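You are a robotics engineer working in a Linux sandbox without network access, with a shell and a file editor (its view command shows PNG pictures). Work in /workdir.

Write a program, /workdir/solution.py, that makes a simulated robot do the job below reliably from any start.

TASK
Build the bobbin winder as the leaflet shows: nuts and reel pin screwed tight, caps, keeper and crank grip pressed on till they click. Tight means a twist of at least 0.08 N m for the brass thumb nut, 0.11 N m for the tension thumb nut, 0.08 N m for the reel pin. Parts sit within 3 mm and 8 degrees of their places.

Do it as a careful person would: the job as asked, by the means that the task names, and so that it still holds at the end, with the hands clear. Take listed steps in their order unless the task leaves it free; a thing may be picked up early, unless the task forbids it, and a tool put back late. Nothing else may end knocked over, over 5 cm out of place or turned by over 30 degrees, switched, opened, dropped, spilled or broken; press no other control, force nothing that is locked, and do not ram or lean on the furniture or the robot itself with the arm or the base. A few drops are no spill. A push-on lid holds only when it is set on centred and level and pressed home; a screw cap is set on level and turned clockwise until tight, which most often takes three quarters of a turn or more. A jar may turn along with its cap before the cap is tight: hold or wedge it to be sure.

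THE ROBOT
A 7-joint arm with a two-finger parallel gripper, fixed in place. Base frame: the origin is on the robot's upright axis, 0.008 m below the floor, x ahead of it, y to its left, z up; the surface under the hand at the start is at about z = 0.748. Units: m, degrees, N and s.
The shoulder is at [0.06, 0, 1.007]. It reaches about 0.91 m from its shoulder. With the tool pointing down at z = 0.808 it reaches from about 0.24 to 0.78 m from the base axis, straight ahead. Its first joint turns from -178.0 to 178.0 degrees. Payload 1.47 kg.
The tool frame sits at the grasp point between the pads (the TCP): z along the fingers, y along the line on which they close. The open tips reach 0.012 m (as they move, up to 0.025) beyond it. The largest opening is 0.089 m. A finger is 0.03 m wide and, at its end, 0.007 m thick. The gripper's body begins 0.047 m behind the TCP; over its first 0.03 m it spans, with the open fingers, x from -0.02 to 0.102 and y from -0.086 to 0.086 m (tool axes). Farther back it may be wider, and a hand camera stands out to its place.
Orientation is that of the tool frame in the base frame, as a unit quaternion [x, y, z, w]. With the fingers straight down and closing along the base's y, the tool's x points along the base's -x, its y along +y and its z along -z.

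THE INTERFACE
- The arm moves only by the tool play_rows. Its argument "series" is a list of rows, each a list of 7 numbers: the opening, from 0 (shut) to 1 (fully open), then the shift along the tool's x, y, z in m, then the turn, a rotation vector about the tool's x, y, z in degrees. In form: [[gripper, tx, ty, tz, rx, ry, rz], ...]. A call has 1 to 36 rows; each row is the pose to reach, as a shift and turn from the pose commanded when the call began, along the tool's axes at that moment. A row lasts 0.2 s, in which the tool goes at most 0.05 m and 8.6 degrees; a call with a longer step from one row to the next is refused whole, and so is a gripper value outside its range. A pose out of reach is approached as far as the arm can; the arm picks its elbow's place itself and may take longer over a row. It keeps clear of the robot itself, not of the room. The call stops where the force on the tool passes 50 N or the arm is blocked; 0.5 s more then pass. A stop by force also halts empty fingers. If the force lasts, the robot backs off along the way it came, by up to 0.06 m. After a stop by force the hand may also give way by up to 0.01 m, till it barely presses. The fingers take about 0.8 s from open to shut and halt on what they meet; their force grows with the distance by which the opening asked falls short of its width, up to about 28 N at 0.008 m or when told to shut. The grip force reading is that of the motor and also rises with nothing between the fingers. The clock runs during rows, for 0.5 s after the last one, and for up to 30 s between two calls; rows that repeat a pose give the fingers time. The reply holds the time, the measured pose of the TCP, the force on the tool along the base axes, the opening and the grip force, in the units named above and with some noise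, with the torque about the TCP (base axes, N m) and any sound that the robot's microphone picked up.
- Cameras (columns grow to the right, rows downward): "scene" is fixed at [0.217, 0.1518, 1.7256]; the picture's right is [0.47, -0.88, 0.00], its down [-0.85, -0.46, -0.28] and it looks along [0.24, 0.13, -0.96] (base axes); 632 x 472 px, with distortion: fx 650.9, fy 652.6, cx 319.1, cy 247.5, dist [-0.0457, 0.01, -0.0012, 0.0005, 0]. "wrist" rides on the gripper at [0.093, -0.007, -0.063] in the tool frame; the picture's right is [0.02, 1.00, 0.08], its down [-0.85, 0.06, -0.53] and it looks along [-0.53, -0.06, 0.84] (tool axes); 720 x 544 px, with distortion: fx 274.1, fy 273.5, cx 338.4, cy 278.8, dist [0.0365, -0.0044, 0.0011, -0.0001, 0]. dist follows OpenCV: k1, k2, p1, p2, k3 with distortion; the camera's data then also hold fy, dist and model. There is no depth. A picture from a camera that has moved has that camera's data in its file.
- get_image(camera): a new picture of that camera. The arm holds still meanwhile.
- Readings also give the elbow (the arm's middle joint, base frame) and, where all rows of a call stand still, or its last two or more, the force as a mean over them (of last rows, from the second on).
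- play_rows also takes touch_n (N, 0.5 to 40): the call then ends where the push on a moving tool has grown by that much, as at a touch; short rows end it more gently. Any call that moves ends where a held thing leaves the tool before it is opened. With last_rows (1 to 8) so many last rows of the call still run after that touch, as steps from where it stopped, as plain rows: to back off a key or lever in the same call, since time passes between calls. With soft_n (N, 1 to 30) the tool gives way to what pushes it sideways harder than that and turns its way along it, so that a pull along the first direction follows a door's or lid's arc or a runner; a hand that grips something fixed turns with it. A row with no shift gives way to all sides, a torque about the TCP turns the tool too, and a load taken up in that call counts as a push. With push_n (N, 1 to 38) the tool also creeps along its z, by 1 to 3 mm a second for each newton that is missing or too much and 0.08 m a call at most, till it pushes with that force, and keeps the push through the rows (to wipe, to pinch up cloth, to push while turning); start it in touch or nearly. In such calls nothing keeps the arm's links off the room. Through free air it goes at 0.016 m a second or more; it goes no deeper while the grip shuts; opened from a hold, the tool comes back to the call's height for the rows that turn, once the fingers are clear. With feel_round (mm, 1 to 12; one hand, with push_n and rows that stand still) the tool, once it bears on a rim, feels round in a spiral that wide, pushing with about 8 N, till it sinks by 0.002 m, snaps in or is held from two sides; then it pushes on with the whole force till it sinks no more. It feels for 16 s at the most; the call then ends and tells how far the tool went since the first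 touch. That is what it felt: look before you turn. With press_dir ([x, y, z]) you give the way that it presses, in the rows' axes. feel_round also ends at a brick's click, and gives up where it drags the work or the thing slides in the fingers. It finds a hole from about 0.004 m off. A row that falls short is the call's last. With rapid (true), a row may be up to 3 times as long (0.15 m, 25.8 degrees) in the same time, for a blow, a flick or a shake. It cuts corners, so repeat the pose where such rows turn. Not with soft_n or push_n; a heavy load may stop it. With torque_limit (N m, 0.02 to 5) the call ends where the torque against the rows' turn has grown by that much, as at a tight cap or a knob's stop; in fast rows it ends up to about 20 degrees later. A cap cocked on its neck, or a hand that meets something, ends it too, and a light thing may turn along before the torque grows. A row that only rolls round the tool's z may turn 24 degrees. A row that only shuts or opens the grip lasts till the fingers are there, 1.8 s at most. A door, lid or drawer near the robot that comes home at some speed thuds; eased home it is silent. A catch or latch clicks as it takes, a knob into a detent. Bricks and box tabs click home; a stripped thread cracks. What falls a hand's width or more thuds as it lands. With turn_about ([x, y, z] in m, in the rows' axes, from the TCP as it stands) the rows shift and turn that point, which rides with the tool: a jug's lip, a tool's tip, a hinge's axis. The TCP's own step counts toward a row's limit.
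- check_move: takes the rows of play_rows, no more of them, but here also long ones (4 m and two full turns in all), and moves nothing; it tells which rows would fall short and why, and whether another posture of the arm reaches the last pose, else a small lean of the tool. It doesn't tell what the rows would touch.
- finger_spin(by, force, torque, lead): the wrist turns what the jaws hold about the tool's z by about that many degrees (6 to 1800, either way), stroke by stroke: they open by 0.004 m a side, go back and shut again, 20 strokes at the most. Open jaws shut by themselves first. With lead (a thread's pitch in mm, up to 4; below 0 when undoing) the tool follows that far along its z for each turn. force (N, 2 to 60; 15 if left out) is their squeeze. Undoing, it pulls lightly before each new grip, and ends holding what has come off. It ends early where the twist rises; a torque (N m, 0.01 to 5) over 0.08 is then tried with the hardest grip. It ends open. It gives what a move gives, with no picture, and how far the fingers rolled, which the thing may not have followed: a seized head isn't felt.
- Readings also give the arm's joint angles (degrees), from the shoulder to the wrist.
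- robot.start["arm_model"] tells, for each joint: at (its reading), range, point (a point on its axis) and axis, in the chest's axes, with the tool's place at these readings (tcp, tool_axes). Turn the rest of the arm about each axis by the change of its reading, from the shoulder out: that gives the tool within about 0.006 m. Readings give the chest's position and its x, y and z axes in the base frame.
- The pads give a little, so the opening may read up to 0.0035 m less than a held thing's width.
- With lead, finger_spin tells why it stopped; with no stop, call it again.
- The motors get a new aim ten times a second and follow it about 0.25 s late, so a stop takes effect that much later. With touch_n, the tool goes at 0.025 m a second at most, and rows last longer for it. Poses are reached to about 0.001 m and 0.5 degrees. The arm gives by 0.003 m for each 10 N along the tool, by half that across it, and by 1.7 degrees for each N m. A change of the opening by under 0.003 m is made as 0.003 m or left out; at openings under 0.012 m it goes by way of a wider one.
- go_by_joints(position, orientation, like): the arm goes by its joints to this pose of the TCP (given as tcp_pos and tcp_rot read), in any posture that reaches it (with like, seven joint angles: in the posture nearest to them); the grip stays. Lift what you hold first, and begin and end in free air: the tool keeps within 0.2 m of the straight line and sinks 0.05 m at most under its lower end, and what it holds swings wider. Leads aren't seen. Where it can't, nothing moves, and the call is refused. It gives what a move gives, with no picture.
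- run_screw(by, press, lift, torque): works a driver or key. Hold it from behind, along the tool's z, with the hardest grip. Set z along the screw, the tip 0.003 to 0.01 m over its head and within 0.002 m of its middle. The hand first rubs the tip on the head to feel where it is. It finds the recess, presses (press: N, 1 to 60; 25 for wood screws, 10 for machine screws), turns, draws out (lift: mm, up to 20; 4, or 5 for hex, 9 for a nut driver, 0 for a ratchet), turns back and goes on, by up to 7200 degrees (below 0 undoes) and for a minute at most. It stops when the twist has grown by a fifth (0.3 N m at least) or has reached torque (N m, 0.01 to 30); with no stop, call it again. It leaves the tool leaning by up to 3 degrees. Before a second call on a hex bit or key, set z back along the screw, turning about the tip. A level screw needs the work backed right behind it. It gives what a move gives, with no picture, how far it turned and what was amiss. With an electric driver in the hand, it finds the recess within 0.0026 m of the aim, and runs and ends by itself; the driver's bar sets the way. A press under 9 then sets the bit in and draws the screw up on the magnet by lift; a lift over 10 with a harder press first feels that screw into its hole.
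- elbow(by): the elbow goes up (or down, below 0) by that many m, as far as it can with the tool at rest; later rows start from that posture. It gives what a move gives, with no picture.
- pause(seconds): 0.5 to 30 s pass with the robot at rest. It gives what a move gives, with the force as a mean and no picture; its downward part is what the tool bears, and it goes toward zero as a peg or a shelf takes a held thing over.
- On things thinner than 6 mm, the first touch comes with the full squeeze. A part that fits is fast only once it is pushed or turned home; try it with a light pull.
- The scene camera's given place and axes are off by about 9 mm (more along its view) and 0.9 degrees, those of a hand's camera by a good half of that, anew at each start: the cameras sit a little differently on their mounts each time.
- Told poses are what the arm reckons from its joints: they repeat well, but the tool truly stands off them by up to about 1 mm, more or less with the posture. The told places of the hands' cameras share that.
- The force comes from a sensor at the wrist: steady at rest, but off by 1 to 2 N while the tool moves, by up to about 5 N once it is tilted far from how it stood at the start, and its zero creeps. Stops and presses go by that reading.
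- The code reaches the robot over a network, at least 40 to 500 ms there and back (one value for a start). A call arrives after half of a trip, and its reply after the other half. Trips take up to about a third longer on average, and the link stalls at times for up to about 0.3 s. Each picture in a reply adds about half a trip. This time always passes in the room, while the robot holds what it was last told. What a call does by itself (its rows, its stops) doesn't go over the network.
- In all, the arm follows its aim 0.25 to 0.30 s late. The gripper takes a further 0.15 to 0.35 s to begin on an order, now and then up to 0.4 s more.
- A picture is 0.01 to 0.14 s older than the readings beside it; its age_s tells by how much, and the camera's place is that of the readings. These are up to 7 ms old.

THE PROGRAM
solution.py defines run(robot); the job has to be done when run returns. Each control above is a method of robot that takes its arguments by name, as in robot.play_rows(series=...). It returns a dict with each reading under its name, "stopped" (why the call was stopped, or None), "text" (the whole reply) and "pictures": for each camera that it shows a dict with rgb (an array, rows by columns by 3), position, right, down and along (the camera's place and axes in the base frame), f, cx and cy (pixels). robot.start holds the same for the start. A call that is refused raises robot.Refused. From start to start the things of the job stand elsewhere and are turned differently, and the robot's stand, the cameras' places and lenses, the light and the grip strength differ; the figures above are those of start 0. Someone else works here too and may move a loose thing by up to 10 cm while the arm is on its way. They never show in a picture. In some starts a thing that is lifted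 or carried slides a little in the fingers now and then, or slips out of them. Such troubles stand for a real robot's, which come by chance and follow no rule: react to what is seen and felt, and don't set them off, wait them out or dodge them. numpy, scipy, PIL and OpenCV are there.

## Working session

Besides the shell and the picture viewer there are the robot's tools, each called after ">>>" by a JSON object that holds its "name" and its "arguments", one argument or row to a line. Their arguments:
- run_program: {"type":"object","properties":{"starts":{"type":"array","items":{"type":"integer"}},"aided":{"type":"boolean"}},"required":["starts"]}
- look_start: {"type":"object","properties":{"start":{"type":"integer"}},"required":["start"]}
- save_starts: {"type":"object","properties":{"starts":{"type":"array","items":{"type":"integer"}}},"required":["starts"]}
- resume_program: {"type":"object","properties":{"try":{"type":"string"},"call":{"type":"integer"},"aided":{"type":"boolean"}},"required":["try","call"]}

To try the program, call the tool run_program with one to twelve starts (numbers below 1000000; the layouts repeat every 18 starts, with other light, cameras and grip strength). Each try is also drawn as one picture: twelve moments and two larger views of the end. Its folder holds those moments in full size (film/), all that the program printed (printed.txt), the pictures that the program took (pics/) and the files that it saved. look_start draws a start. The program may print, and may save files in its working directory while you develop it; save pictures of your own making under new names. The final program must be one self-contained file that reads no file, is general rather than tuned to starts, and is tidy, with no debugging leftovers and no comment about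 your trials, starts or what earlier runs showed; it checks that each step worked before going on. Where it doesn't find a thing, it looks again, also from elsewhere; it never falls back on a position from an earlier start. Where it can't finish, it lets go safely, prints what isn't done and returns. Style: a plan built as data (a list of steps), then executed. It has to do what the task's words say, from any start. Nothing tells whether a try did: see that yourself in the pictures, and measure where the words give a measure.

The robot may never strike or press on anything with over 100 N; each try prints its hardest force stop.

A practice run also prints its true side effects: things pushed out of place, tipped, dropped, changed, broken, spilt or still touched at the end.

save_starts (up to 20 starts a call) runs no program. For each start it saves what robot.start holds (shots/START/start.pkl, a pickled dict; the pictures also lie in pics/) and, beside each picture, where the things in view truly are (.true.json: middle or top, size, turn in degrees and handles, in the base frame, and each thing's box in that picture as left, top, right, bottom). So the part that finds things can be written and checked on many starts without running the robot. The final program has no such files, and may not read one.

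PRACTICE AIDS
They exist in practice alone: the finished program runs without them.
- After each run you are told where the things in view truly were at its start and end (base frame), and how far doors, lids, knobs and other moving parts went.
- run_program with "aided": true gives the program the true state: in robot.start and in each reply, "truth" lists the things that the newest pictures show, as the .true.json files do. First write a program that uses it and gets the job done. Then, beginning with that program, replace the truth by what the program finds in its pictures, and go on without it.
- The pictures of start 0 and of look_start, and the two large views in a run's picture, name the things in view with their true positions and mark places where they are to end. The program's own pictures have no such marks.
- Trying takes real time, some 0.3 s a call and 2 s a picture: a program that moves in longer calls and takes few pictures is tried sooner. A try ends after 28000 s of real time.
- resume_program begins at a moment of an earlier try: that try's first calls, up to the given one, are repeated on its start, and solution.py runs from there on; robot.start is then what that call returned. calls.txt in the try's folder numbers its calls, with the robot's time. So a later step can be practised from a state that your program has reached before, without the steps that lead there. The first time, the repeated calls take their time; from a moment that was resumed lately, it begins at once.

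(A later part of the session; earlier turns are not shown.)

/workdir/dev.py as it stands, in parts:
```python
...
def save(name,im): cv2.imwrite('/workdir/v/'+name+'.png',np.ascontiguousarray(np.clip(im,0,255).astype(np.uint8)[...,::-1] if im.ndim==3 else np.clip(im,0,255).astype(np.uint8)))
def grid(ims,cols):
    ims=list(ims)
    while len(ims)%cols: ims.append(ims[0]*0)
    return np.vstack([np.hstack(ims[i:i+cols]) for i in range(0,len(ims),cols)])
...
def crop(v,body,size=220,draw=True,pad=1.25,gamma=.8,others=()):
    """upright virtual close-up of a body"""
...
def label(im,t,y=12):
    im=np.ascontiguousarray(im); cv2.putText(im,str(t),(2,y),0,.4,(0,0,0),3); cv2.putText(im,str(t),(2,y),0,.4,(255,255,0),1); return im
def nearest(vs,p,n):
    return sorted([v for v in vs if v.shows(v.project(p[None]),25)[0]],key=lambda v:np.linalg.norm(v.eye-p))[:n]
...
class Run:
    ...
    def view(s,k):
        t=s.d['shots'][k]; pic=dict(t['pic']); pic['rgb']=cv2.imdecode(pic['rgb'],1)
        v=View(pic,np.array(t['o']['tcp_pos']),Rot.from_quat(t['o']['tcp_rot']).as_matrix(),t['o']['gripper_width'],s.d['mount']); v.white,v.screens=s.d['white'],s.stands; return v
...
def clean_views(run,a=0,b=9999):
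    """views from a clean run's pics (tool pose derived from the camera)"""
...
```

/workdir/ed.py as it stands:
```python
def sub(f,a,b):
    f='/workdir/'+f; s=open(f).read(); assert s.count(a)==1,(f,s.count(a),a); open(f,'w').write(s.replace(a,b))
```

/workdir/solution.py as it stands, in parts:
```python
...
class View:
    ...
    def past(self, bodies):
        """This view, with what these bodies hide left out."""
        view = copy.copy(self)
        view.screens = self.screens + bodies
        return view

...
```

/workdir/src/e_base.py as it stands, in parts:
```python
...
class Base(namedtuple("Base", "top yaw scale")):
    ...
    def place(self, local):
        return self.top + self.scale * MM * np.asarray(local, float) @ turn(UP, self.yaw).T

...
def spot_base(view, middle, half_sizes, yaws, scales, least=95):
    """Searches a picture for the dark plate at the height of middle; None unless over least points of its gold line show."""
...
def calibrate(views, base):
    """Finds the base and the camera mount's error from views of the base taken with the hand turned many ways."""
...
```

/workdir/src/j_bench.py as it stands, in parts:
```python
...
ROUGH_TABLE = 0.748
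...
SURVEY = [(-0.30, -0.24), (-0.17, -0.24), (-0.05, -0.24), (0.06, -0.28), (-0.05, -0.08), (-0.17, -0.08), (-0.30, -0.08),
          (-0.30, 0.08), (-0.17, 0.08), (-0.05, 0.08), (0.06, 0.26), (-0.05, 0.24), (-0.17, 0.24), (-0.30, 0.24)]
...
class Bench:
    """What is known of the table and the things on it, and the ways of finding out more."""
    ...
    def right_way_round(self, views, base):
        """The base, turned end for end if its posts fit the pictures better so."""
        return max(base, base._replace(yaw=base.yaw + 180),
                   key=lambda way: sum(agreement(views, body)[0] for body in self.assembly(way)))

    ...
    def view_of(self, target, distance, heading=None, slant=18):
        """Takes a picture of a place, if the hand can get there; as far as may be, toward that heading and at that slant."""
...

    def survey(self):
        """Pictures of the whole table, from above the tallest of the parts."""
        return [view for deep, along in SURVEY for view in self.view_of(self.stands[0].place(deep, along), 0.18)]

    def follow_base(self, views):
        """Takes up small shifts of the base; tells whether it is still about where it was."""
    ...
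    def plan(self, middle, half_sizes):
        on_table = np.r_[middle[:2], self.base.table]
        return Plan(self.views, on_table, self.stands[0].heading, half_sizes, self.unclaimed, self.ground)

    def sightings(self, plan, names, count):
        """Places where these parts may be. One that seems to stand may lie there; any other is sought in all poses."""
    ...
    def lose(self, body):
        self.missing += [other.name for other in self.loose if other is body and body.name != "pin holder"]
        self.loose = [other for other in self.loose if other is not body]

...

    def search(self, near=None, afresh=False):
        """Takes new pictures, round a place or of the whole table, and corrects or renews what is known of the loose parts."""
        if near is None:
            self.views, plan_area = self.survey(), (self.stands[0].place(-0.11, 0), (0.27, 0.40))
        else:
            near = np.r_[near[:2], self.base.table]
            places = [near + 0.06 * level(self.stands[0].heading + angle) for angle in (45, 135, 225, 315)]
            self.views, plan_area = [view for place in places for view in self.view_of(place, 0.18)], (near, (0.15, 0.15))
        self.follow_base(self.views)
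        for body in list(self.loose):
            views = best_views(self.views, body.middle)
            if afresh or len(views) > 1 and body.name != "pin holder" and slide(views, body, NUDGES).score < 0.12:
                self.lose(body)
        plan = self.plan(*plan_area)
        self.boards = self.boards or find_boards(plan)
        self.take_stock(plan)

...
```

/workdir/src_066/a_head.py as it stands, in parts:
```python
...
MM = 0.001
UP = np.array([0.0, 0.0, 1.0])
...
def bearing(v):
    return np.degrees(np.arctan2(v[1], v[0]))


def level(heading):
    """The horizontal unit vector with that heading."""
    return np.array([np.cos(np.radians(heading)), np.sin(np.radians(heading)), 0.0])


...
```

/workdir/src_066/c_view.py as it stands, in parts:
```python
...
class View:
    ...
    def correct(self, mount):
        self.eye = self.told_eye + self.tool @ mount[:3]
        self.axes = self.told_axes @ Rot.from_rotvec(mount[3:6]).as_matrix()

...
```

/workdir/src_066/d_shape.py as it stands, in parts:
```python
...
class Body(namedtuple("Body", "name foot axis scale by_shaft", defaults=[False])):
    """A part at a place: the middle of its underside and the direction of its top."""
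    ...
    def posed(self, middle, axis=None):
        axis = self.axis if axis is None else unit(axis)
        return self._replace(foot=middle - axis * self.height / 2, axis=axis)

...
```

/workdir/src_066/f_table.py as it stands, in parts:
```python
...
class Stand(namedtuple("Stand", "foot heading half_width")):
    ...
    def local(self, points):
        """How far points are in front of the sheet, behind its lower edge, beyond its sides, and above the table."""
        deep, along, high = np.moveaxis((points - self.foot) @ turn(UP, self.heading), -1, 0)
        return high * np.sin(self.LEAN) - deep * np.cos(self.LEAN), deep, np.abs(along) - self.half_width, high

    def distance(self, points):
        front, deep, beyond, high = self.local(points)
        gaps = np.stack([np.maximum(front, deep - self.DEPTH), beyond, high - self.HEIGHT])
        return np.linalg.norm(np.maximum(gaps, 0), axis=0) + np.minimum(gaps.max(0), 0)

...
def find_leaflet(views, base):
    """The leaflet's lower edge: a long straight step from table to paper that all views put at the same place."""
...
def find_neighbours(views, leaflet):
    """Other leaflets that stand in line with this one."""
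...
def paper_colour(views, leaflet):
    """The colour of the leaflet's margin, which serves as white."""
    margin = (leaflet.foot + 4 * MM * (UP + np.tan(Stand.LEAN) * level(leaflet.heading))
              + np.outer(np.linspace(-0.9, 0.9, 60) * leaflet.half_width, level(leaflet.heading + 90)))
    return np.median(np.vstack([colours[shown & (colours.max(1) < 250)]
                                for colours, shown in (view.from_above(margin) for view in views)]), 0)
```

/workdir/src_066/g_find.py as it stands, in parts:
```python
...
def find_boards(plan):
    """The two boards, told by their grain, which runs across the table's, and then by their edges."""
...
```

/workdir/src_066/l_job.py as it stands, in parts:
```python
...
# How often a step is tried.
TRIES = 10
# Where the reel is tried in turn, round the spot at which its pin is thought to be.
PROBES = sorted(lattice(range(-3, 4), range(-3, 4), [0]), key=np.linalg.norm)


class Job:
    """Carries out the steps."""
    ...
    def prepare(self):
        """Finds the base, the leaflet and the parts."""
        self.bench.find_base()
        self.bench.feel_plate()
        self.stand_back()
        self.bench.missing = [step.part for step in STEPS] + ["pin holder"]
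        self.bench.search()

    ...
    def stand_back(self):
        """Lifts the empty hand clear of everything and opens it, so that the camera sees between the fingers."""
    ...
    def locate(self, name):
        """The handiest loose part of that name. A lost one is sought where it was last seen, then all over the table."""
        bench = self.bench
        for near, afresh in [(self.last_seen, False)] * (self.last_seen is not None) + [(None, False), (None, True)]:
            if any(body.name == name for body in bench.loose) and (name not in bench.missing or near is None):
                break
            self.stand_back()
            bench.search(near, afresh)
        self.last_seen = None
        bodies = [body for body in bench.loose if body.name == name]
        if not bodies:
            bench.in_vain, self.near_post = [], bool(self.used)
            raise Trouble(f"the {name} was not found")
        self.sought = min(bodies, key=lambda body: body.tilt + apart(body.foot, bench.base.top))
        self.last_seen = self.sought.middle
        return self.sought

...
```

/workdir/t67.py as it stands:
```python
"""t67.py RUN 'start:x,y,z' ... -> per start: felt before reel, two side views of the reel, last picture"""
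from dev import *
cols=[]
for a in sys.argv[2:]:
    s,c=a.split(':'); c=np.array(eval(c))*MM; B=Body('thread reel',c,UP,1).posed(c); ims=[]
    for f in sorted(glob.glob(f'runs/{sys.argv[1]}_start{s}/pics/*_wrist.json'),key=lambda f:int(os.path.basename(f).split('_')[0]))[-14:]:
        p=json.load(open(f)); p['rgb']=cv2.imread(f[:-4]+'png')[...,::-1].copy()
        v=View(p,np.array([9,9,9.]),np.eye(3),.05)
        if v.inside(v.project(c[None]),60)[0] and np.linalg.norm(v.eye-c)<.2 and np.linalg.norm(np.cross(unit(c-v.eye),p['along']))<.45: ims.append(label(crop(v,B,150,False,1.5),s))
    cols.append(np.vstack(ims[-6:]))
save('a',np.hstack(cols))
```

View /workdir/v/b.png

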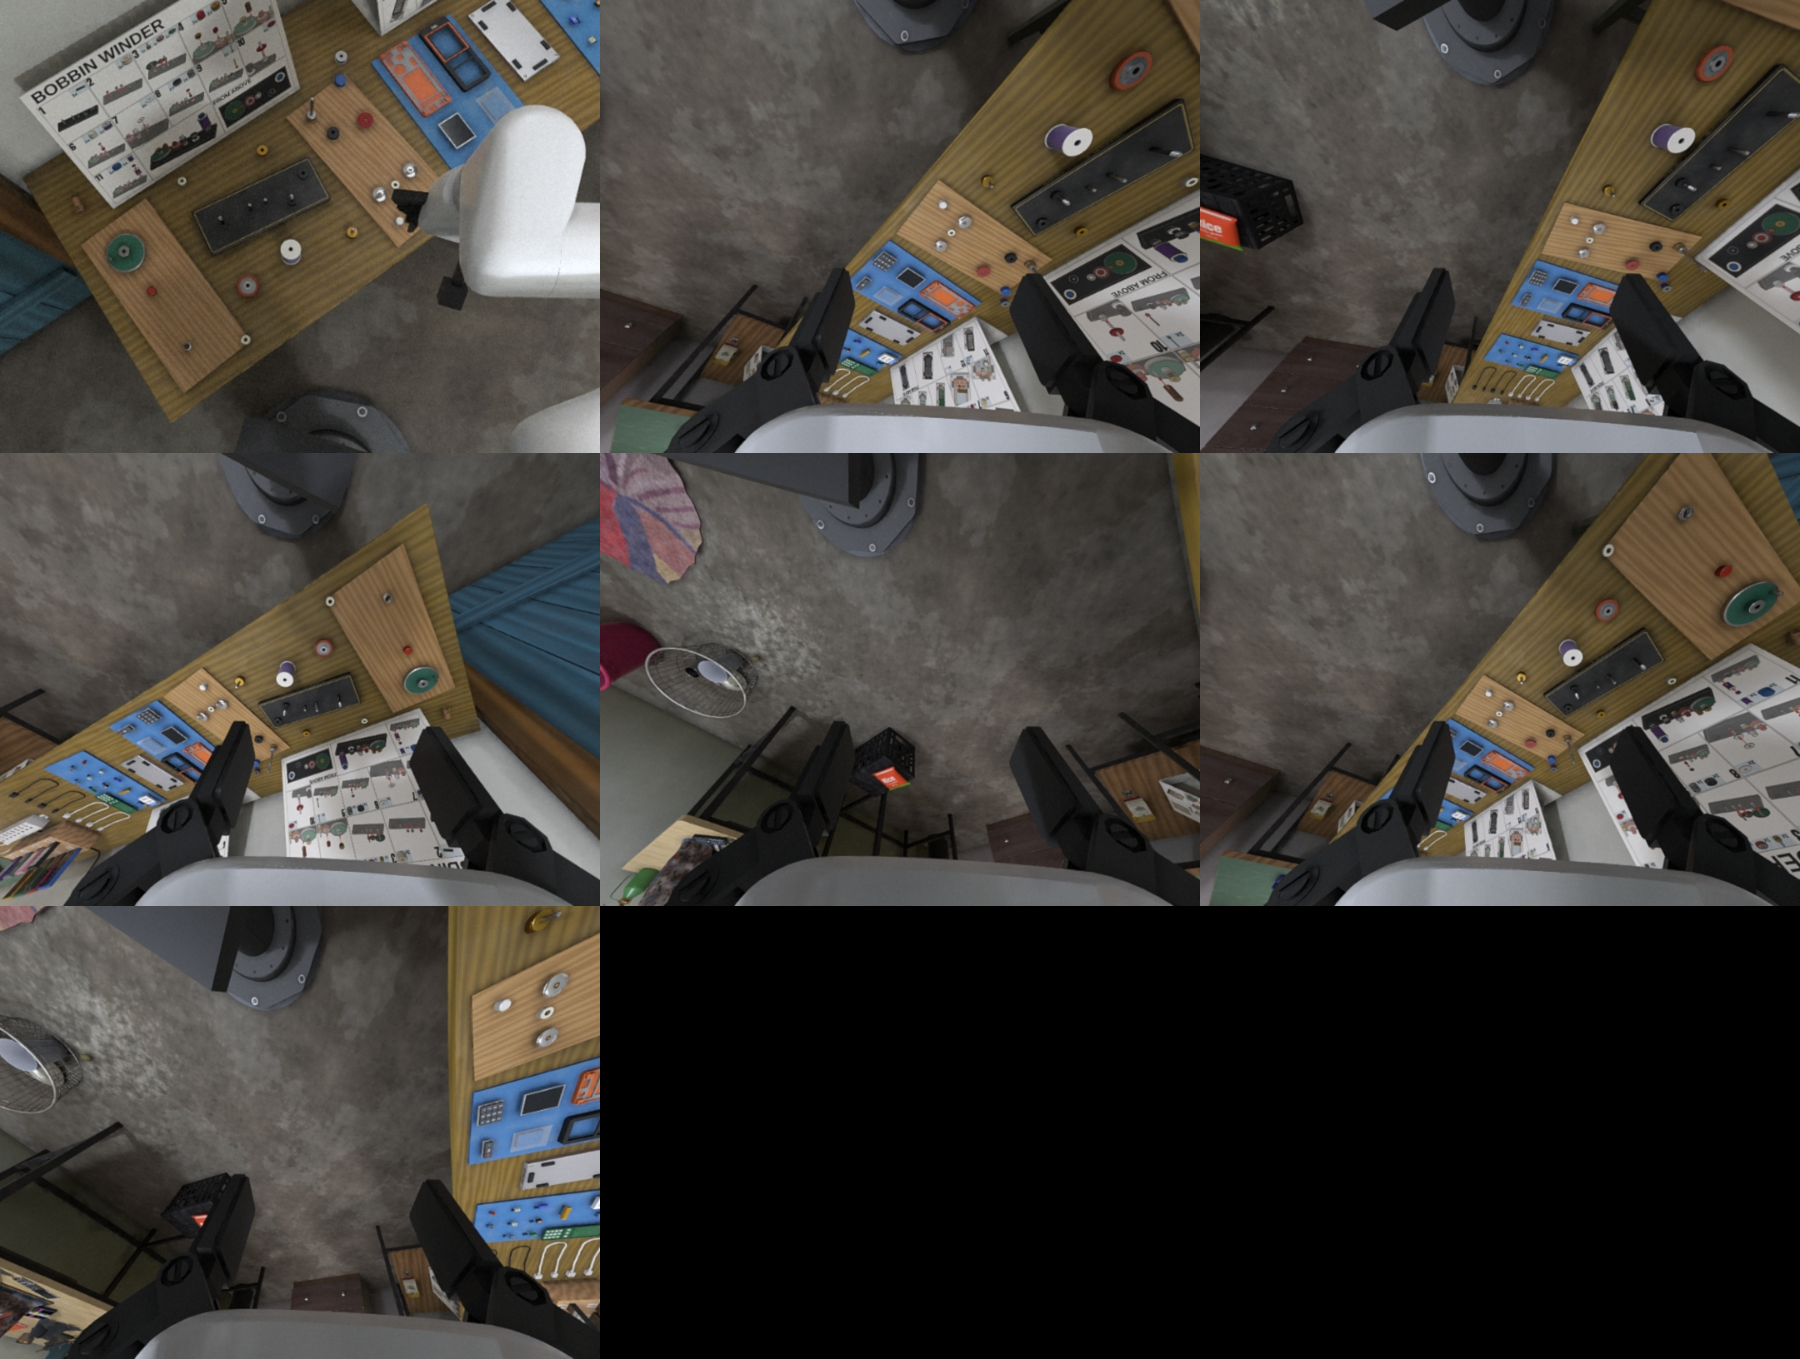

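View /workdir/v/a.png

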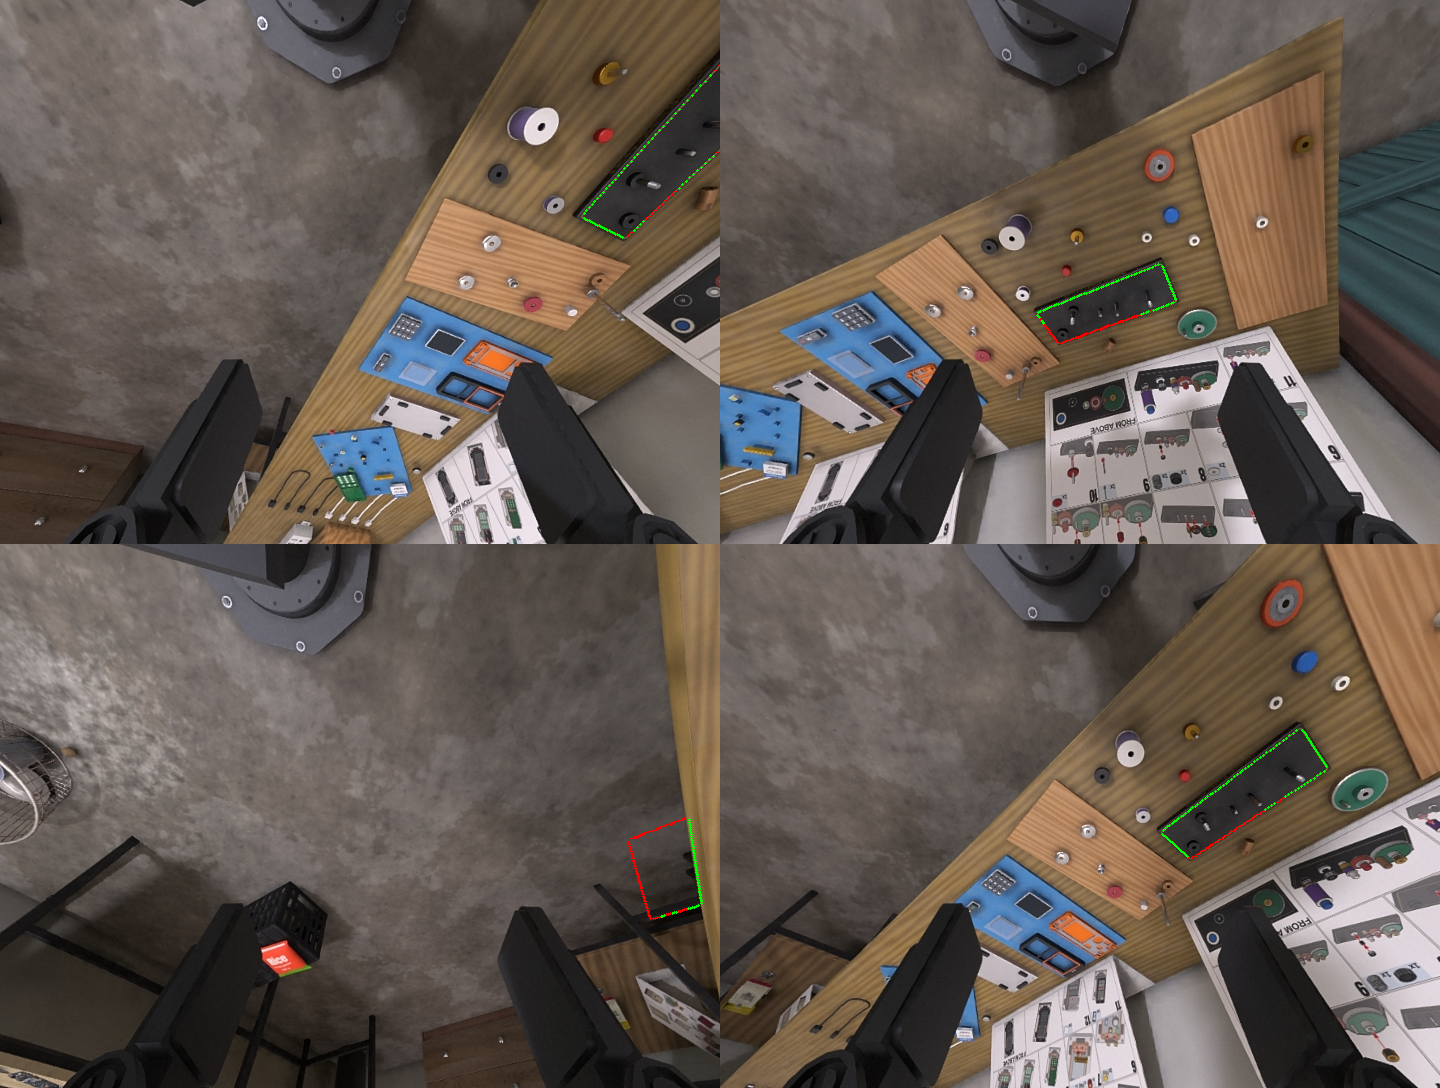

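```bash
cd /workdir && cat > t73.py <<'E'
from dev import *
vs=clean_views('067_start3999'); ims=[]
for c in ([674,288,743],[748,29,747]):
    c=np.array(c)*MM; B=Body('thread reel',c,UP,1).posed(c)
    ims+=[label(crop(v,B,170,False,1.6),v.n) for v in nearest(vs[7:],c,7)]
save('a',grid(ims,7)); print(len(vs))
E
python3 t73.py && cat t55.py; for d in runs/0[2-6]*_start*; do s=${d##*start}; if [ $((s%18)) = 3 ]; then echo $d $(grep -ci "keeper" $d/printed.txt) $(tail -1 $d/printed.txt | cut -c1-80); fi; done 2>/dev/null
```

```text
31
"""replay first survey sightings: t55.py SRCDIR part nparts"""
import sys,glob
from dev import *
for _f in sorted(glob.glob(f'/workdir/{sys.argv[1]}/*.py')): exec(compile(open(_f).read(),_f,'exec'))
seen={}
for f in sorted(glob.glob('runs/02[1-6]_*/shots.pkl')): seen[f.split('start')[1].split('/')[0]]=int(f[5:8])
for st,n in list(seen.items())[int(sys.argv[2])::int(sys.argv[3])]:
    try: r=Run(n,st); S=r.d['states'][0]
    except Exception: continue
    t0=time.time(); b=Bench(None); b.base=Base(*S['base']); b.stands=[Stand(*t) for t in S['stands']]; b.boards=[Board(*t) for t in S['boards']]
    b.views=[r.view(k) for k,s in enumerate(r.d['shots'][:21]) if k>=7]; names=[s.part for s in STEPS]+['pin holder']
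    sg=b.sightings(b.plan(b.stands[0].place(-0.11, 0), (0.27, 0.40)),names,14); L=[Body(*t) for t in S['loose']]
    true=lambda B:any(o.name==B.name and apart(o.middle,B.middle)<.006 for o in L)
    found=share_out(sg,names); sh=lambda n:''.join(w[:4] for w in n.split()[-2:])
    low=[(sh(o.name),round(max([s.score for s in sg if s.body.name==o.name and apart(o.middle,s.body.middle)<.006],default=0),2)) for o in L if o.name!='pin holder']
    fp=sorted({(round(s.score,2),sh(s.body.name)) for s in sg if not true(s.body) and s.body.name!='pin holder' and all(apart(o.middle,s.body.middle)>.012 for o in L)})[-2:]
    print(st,'WRONG' ,[(sh(s.body.name),round(s.score,2)) for s in found if not true(s.body) and s.body.name!='pin holder'],'low',[x for x in low if x[1]<.3],'fp',fp,flush=True)
runs/022_start75 0 The bobbin winder is built.
runs/024_start975 0 Stopped, since the tension spring could not be fitted. Not fitted: tension sprin
runs/025_start1803 11 Stopped, since the bobbin keeper could not be fitted. Not fitted: bobbin keeper,
runs/025_start975 0 Stopped, since the reel pin could not be fitted. Not fitted: reel pin, felt wash
runs/026_start1803 1 The bobbin winder is built.
runs/026_start975 0 The bobbin winder is built.
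runs/027_start3009 0 The bobbin winder is built.
runs/029_start3027 0 The bobbin winder is built.
runs/061_start3081 0 The bobbin winder is built.
runs/067_start3999 1 odd reel cap 9000.0 0 34 [748. 29. 747.]
```

View /workdir/v/a.png

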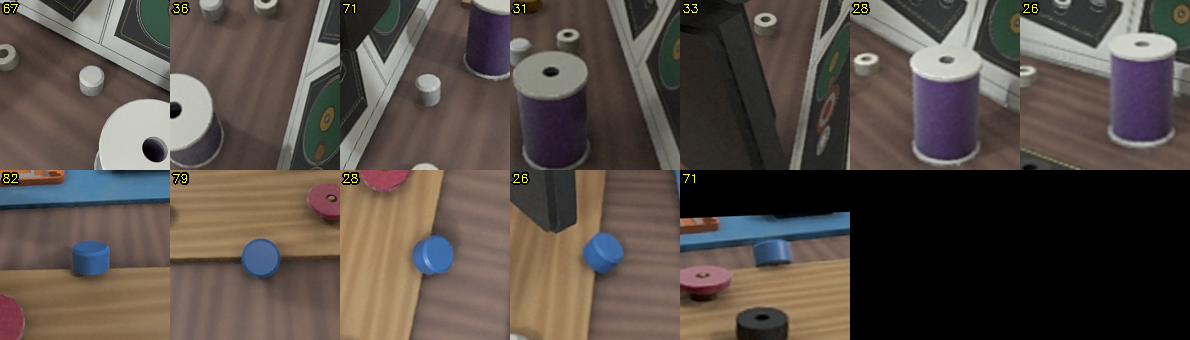

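```bash
cd /workdir && cat runs/061_start3081/printed.txt runs/029_start3027/printed.txt | cut -c1-150; cat > t74.py <<'E'
from dev import *
def bench_of(run):
    vs=clean_views(run,0,80); nf=sum(abs(v.tcp[2]-1.05)<.015 for v in vs); cv=vs[nf-1:nf+6]; toward=round(bearing(cv[0].tcp)/20)*20
    middle=0.5*level(toward)+(ROUGH_TABLE+.01)*UP
    base=spot_base(cv[0],middle,(.45,.55),range(0,180,3),(.92,1,1.08),70)
    base,mount,ag=calibrate(cv,base._replace(top=np.r_[base.top[:2],middle[2]])); lf=find_leaflet(cv,base)
    b=Bench(None); b.mount,b.white=mount,paper_colour(cv,lf); b.stands+=[lf]+find_neighbours(cv,lf)
    for v in vs: v.correct(mount); v.white=b.white; v.screens=b.stands
    b.base=b.right_way_round(cv[1:],base); b.views=vs[nf+6:nf+20]; b.all=vs[nf+6:]; b.follow_base(b.views)
    return b
if __name__=='__main__':
    b=bench_of('067_start3999'); plan=b.plan(b.stands[0].place(-0.11, 0), (0.27, 0.40)); b.boards=find_boards(plan)
    K=np.array([674,288,743])*MM; print(b.white,b.base,b.stands[0],b.stands[0].distance(K),b.stands[0].distance(np.r_[K[:2],b.base.table]),b.stands[0].local(K))
    for s in b.sightings(plan,['bobbin keeper'],14): print(round(s.score,2),s.body.middle*1e3,round(s.body.tilt))
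E
python3 t74.py
```

```text
brass thumb nut: tight at 0.26 N m
crank grip: the crank grip is no longer where it was
tension spring: the arm stopped short (stopped in row 10: the held thing left the tool; the commanded pose is now the measured one)
tension thumb nut: tight at 0.24 N m
reel pin: tight at 0.18 N m
The bobbin winder is built.
brass thumb nut: tight at 0.26 N m
tension thumb nut: tight at 0.25 N m
reel pin: tight at 0.20 N m
The bobbin winder is built.
[160. 162. 157.] Base(top=array([0.55, 0.22, 0.75]), yaw=np.float64(318.37363272902877), scale=np.float64(1.024018864933215)) Stand(foot=array([0.66, 0.33, 0.74]), heading=np.float64(48.045972020609526), half_width=np.float64(0.20150000000000018)) 0.023077888593575187 0.020728991624390063 (np.float64(0.023077888593575187), np.float64(-0.02179575163959759), np.float64(-0.15782796669629268), np.float64(0.007601190264426294))
0.07 [449.48 123.   749.62] 0
0.39 [615.03 282.31 742.84] 0
0.05 [625.47 314.03 748.92] 0
0.06 [448.7  191.86 747.46] 0
0.12 [451.68 185.87 742.81] 0
0.1 [664.89   3.76 748.08] 0
0.11 [615.29  47.35 748.03] 0
0.2 [450.12 123.91 742.22] 180
0.22 [450.18 123.05 741.94] 89
0.18 [449.99 122.51 741.4 ] 93
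0.17 [450.25 122.05 741.16] 93
0.29 [615.09 282.28 741.37] 180
0.21 [614.71 281.93 741.64] 92
0.24 [614.57 279.5  745.54] 43
0.25 [616.27 280.2  745.53] 41
0.27 [626.82 312.38 741.1 ] 180
0.27 [625.71 313.05 741.49] 89
0.3 [626.18 312.78 740.91] 89
0.24 [625.72 313.35 741.56] 84
0.25 [327.77 282.62 747.57] 180
0.23 [327.81 282.5  747.06] 91
0.17 [327.78 282.49 747.35] 91
0.24 [327.81 282.32 746.67] 89
0.19 [283.46 251.1  750.78] 45
0.2 [282.04 251.29 750.57] 43
0.2 [281.5  251.67 750.29] 44
0.35 [284.94 255.39 749.69] 180
0.32 [711.97 -46.55 741.98] 180
0.26 [711.17 -45.95 741.86] 89
0.24 [713.55 -46.8  744.85] 48
0.23 [711.72 -46.51 744.88] 48
0.26 [627.05 312.23 741.3 ] 180
0.23 [625.56 312.45 740.91] 92
0.22 [625.82 312.52 740.9 ] 92
0.2 [627.13 312.85 741.88] 91
0.08 [963.3  107.76 744.78] 44
0.07 [963.46 108.08 744.94] 45
0.08 [961.38 105.58 745.  ] 45
0.09 [965.15 111.1  744.85] 45
0.29 [615.09 282.28 741.37] 180
0.21 [614.71 281.93 741.64] 92
0.24 [614.57 279.5  745.54] 43
0.25 [616.27 280.2  745.53] 41
0.09 [766.08 158.83 748.95] 180
0.06 [763.84 159.55 750.85] 42
0.06 [764.74 160.49 750.76] 43
0.06 [763.17 159.72 748.56] 88
0.24 [974.68 117.38 742.35] 88
0.19 [970.19 116.44 744.67] 45
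0.24 [971.45 115.97 744.82] 48
0.18 [972.39 118.86 744.75] 44
0.0 [799.48 210.18 742.05] 90
0.0 [800.78 209.43 744.81] 45
0.0 [802.14 209.3  744.81] 45
0.0 [802.07 208.68 744.81] 45
0.23 [615.49  48.5  747.23] 91
0.19 [615.38  49.35 750.01] 44
0.19 [616.96  46.7  746.95] 89
0.21 [618.79  47.17 749.49] 44
0.3 [623.    50.51 751.84] 48
0.23 [615.63  48.57 747.35] 92
0.2 [615.95  51.32 750.17] 44
0.2 [623.73  49.5  750.43] 42
```

```bash
cd /workdir && python3 - <<'E'
from ed import sub
sub('src/j_bench.py','''    def survey(self):
        """Pictures of the whole table, from above the tallest of the parts."""
        return [view for deep, along in SURVEY for view in self.view_of(self.stands[0].place(deep, along), 0.18)]''','''    def survey(self, aside):
        """Pictures of the whole table, from above the tallest of the parts and so far aside from the usual places."""
        return [view for deep, along in SURVEY for view in self.view_of(self.stands[0].place(deep, along + aside), 0.18)]''')
sub('src/j_bench.py','def search(self, near=None, afresh=False):','def search(self, near=None, afresh=False, aside=0.0):')
sub('src/j_bench.py','self.survey(), (','self.survey(aside), (')
sub('src/j_bench.py','''        plan = self.plan(*plan_area)
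''','''        bulky = [body for body in self.loose if body.name == "thread reel"]
        self.views = [view.past(bulky) for view in self.views]
        plan = self.plan(*plan_area)
''')
sub('src/l_job.py','bench.search(near, afresh)','bench.search(near, afresh, SIDESTEPS[self.setbacks % len(SIDESTEPS)])')
sub('src/l_job.py','''TRIES = 10
''','''TRIES = 10
# How far aside the table is looked over in one try after another, since one thing may hide another.
SIDESTEPS = (0.0, 0.0, 0.055, -0.055)
''')
E
awk 'length>128' src/*.py; grep -n "def hides" -A12 src/d_shape.py
cat > x_t.py <<'E'


def run(robot):
    job = Job(robot); job.prepare(); b = job.bench
    def tell(t):
        ks = [k for k in b.loose if k.name == "bobbin keeper"]
        print(t, b.missing, [(np.round(1e3 * k.middle).tolist(), round(k.tilt)) for k in ks])
        for k in ks: b.lose(k)
    tell("first")
    for aside in (0, 0.055, -0.055):
        job.stand_back(); b.search(None, False, aside); tell(aside)
    job.stand_back(); b.search(np.array([.615, .282, .74])); tell("near")
E
cat src/*.py x_t.py > solution.py
```

```text
196:    def hides(self, eye, points):
197-        axes, local_eye = self.seen_from(eye)
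198-        local = np.reshape(points - self.foot, (-1, 3)) @ axes / (MM * self.scale)
199-        return ~self.shape.in_sight(local, local_eye).reshape(np.shape(points)[:-1])
200-
201-    def edges(self, eye):
202-        axes, local_eye = self.seen_from(eye)
203-        points, tangents = self.shape.edges(local_eye)
204-        return self.foot + MM * self.scale * points @ axes.T, tangents @ axes.T
205-
206-    def faces(self, eye):
207-        axes, local_eye = self.seen_from(eye)
208-        points, faces = self.shape.faces(local_eye)
```

>>> {"name": "resume_program", "arguments": {
  "try": "067_start3999",
  "call": 69
}}

```text
start 3999: the program ran to its end; ended at 491 s after 164 calls; force stops 0; side effects: none; picture: runs/068_start3999/film.png
truly, at the start (base frame, m): winder base middle [0.552, 0.218, 0.762], turned -42.0 degrees; spacer collar middle [0.45, 0.123, 0.74], turned 72.0 degrees; spacer collar middle [0.626, 0.313, 0.74], turned -136.0 degrees; spacer collar middle [0.328, 0.282, 0.746], turned 148.0 degrees; hand wheel middle [0.406, 0.433, 0.755], turned -83.0 degrees; idler wheel middle [0.286, 0.255, 0.749], turned -73.0 degrees; spindle pulley middle [0.391, 0.19, 0.753], turned -11.0 degrees; bobbin middle [0.452, 0.19, 0.742], turned 3.0 degrees; tension disc middle [0.62, 0.05, 0.751], turned -37.0 degrees; tension disc middle [0.67, 0.001, 0.751], turned 125.0 degrees; tension spring middle [0.713, -0.047, 0.743], turned -49.0 degrees; felt washer middle [0.752, 0.087, 0.752], turned -56.0 degrees; thread reel middle [0.684, 0.241, 0.76], turned 146.0 degrees; brass thumb nut middle [0.574, 0.329, 0.742], turned 72.0 degrees; crank grip middle [0.498, 0.101, 0.744], turned 11.0 degrees; idler cap middle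 [0.444, 0.345, 0.748], turned 3.0 degrees
truly, at the end (base frame, m): winder base middle [0.552, 0.218, 0.762], turned -42.0 degrees; spacer collar middle [0.45, 0.123, 0.74], turned 72.0 degrees; spacer collar middle [0.626, 0.313, 0.74], turned -136.0 degrees; spacer collar middle [0.328, 0.282, 0.746], turned 148.0 degrees; hand wheel middle [0.406, 0.433, 0.755], turned -83.0 degrees; idler wheel middle [0.286, 0.255, 0.749], turned -73.0 degrees; spindle pulley middle [0.391, 0.19, 0.753], turned -11.0 degrees; bobbin middle [0.452, 0.19, 0.742], turned 3.0 degrees; tension disc middle [0.62, 0.05, 0.751], turned -37.0 degrees; tension disc middle [0.67, 0.001, 0.751], turned 125.0 degrees; tension spring middle [0.713, -0.047, 0.743], turned -49.0 degrees; felt washer middle [0.752, 0.087, 0.752], turned -56.0 degrees; thread reel middle [0.684, 0.241, 0.76], turned 146.0 degrees; brass thumb nut middle [0.574, 0.329, 0.742], turned 72.0 degrees; crank grip middle [0.498, 0.101, 0.744], turned 11.0 degrees; bobbin keeper middle [0.674, 0.288, 0.743], turned -34.0 degrees
first [] [([674.0, 289.0, 743.0], 0)]
0 [] [([674.0, 289.0, 743.0], 0)]
0.055 [] [([674.0, 289.0, 743.0], 0)]
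-0.055 [] [([674.0, 289.0, 743.0], 0)]
near [] [([674.0, 289.0, 743.0], 0)]
```

```bash
cd /workdir && cat src/*.py > solution.py && cp solution.py sol_069.py && cp -r src src_069 && python3 -m py_compile solution.py && sed -i 's/cols.append(np.vstack(ims\[-6:\]))/cols.append(np.vstack(([ims[0]*0]*6+ims)[-6:]))/' t67.py && python3 t67.py 066 3100:484,336,798 3101:534,134,792 3103:512,125,809 3104:327,-164,806 3105:514,237,801 3106:423,-225,805 3107:557,188,804 3108:517,269,802 3109:592,232,793
```

```text
(no output)
```

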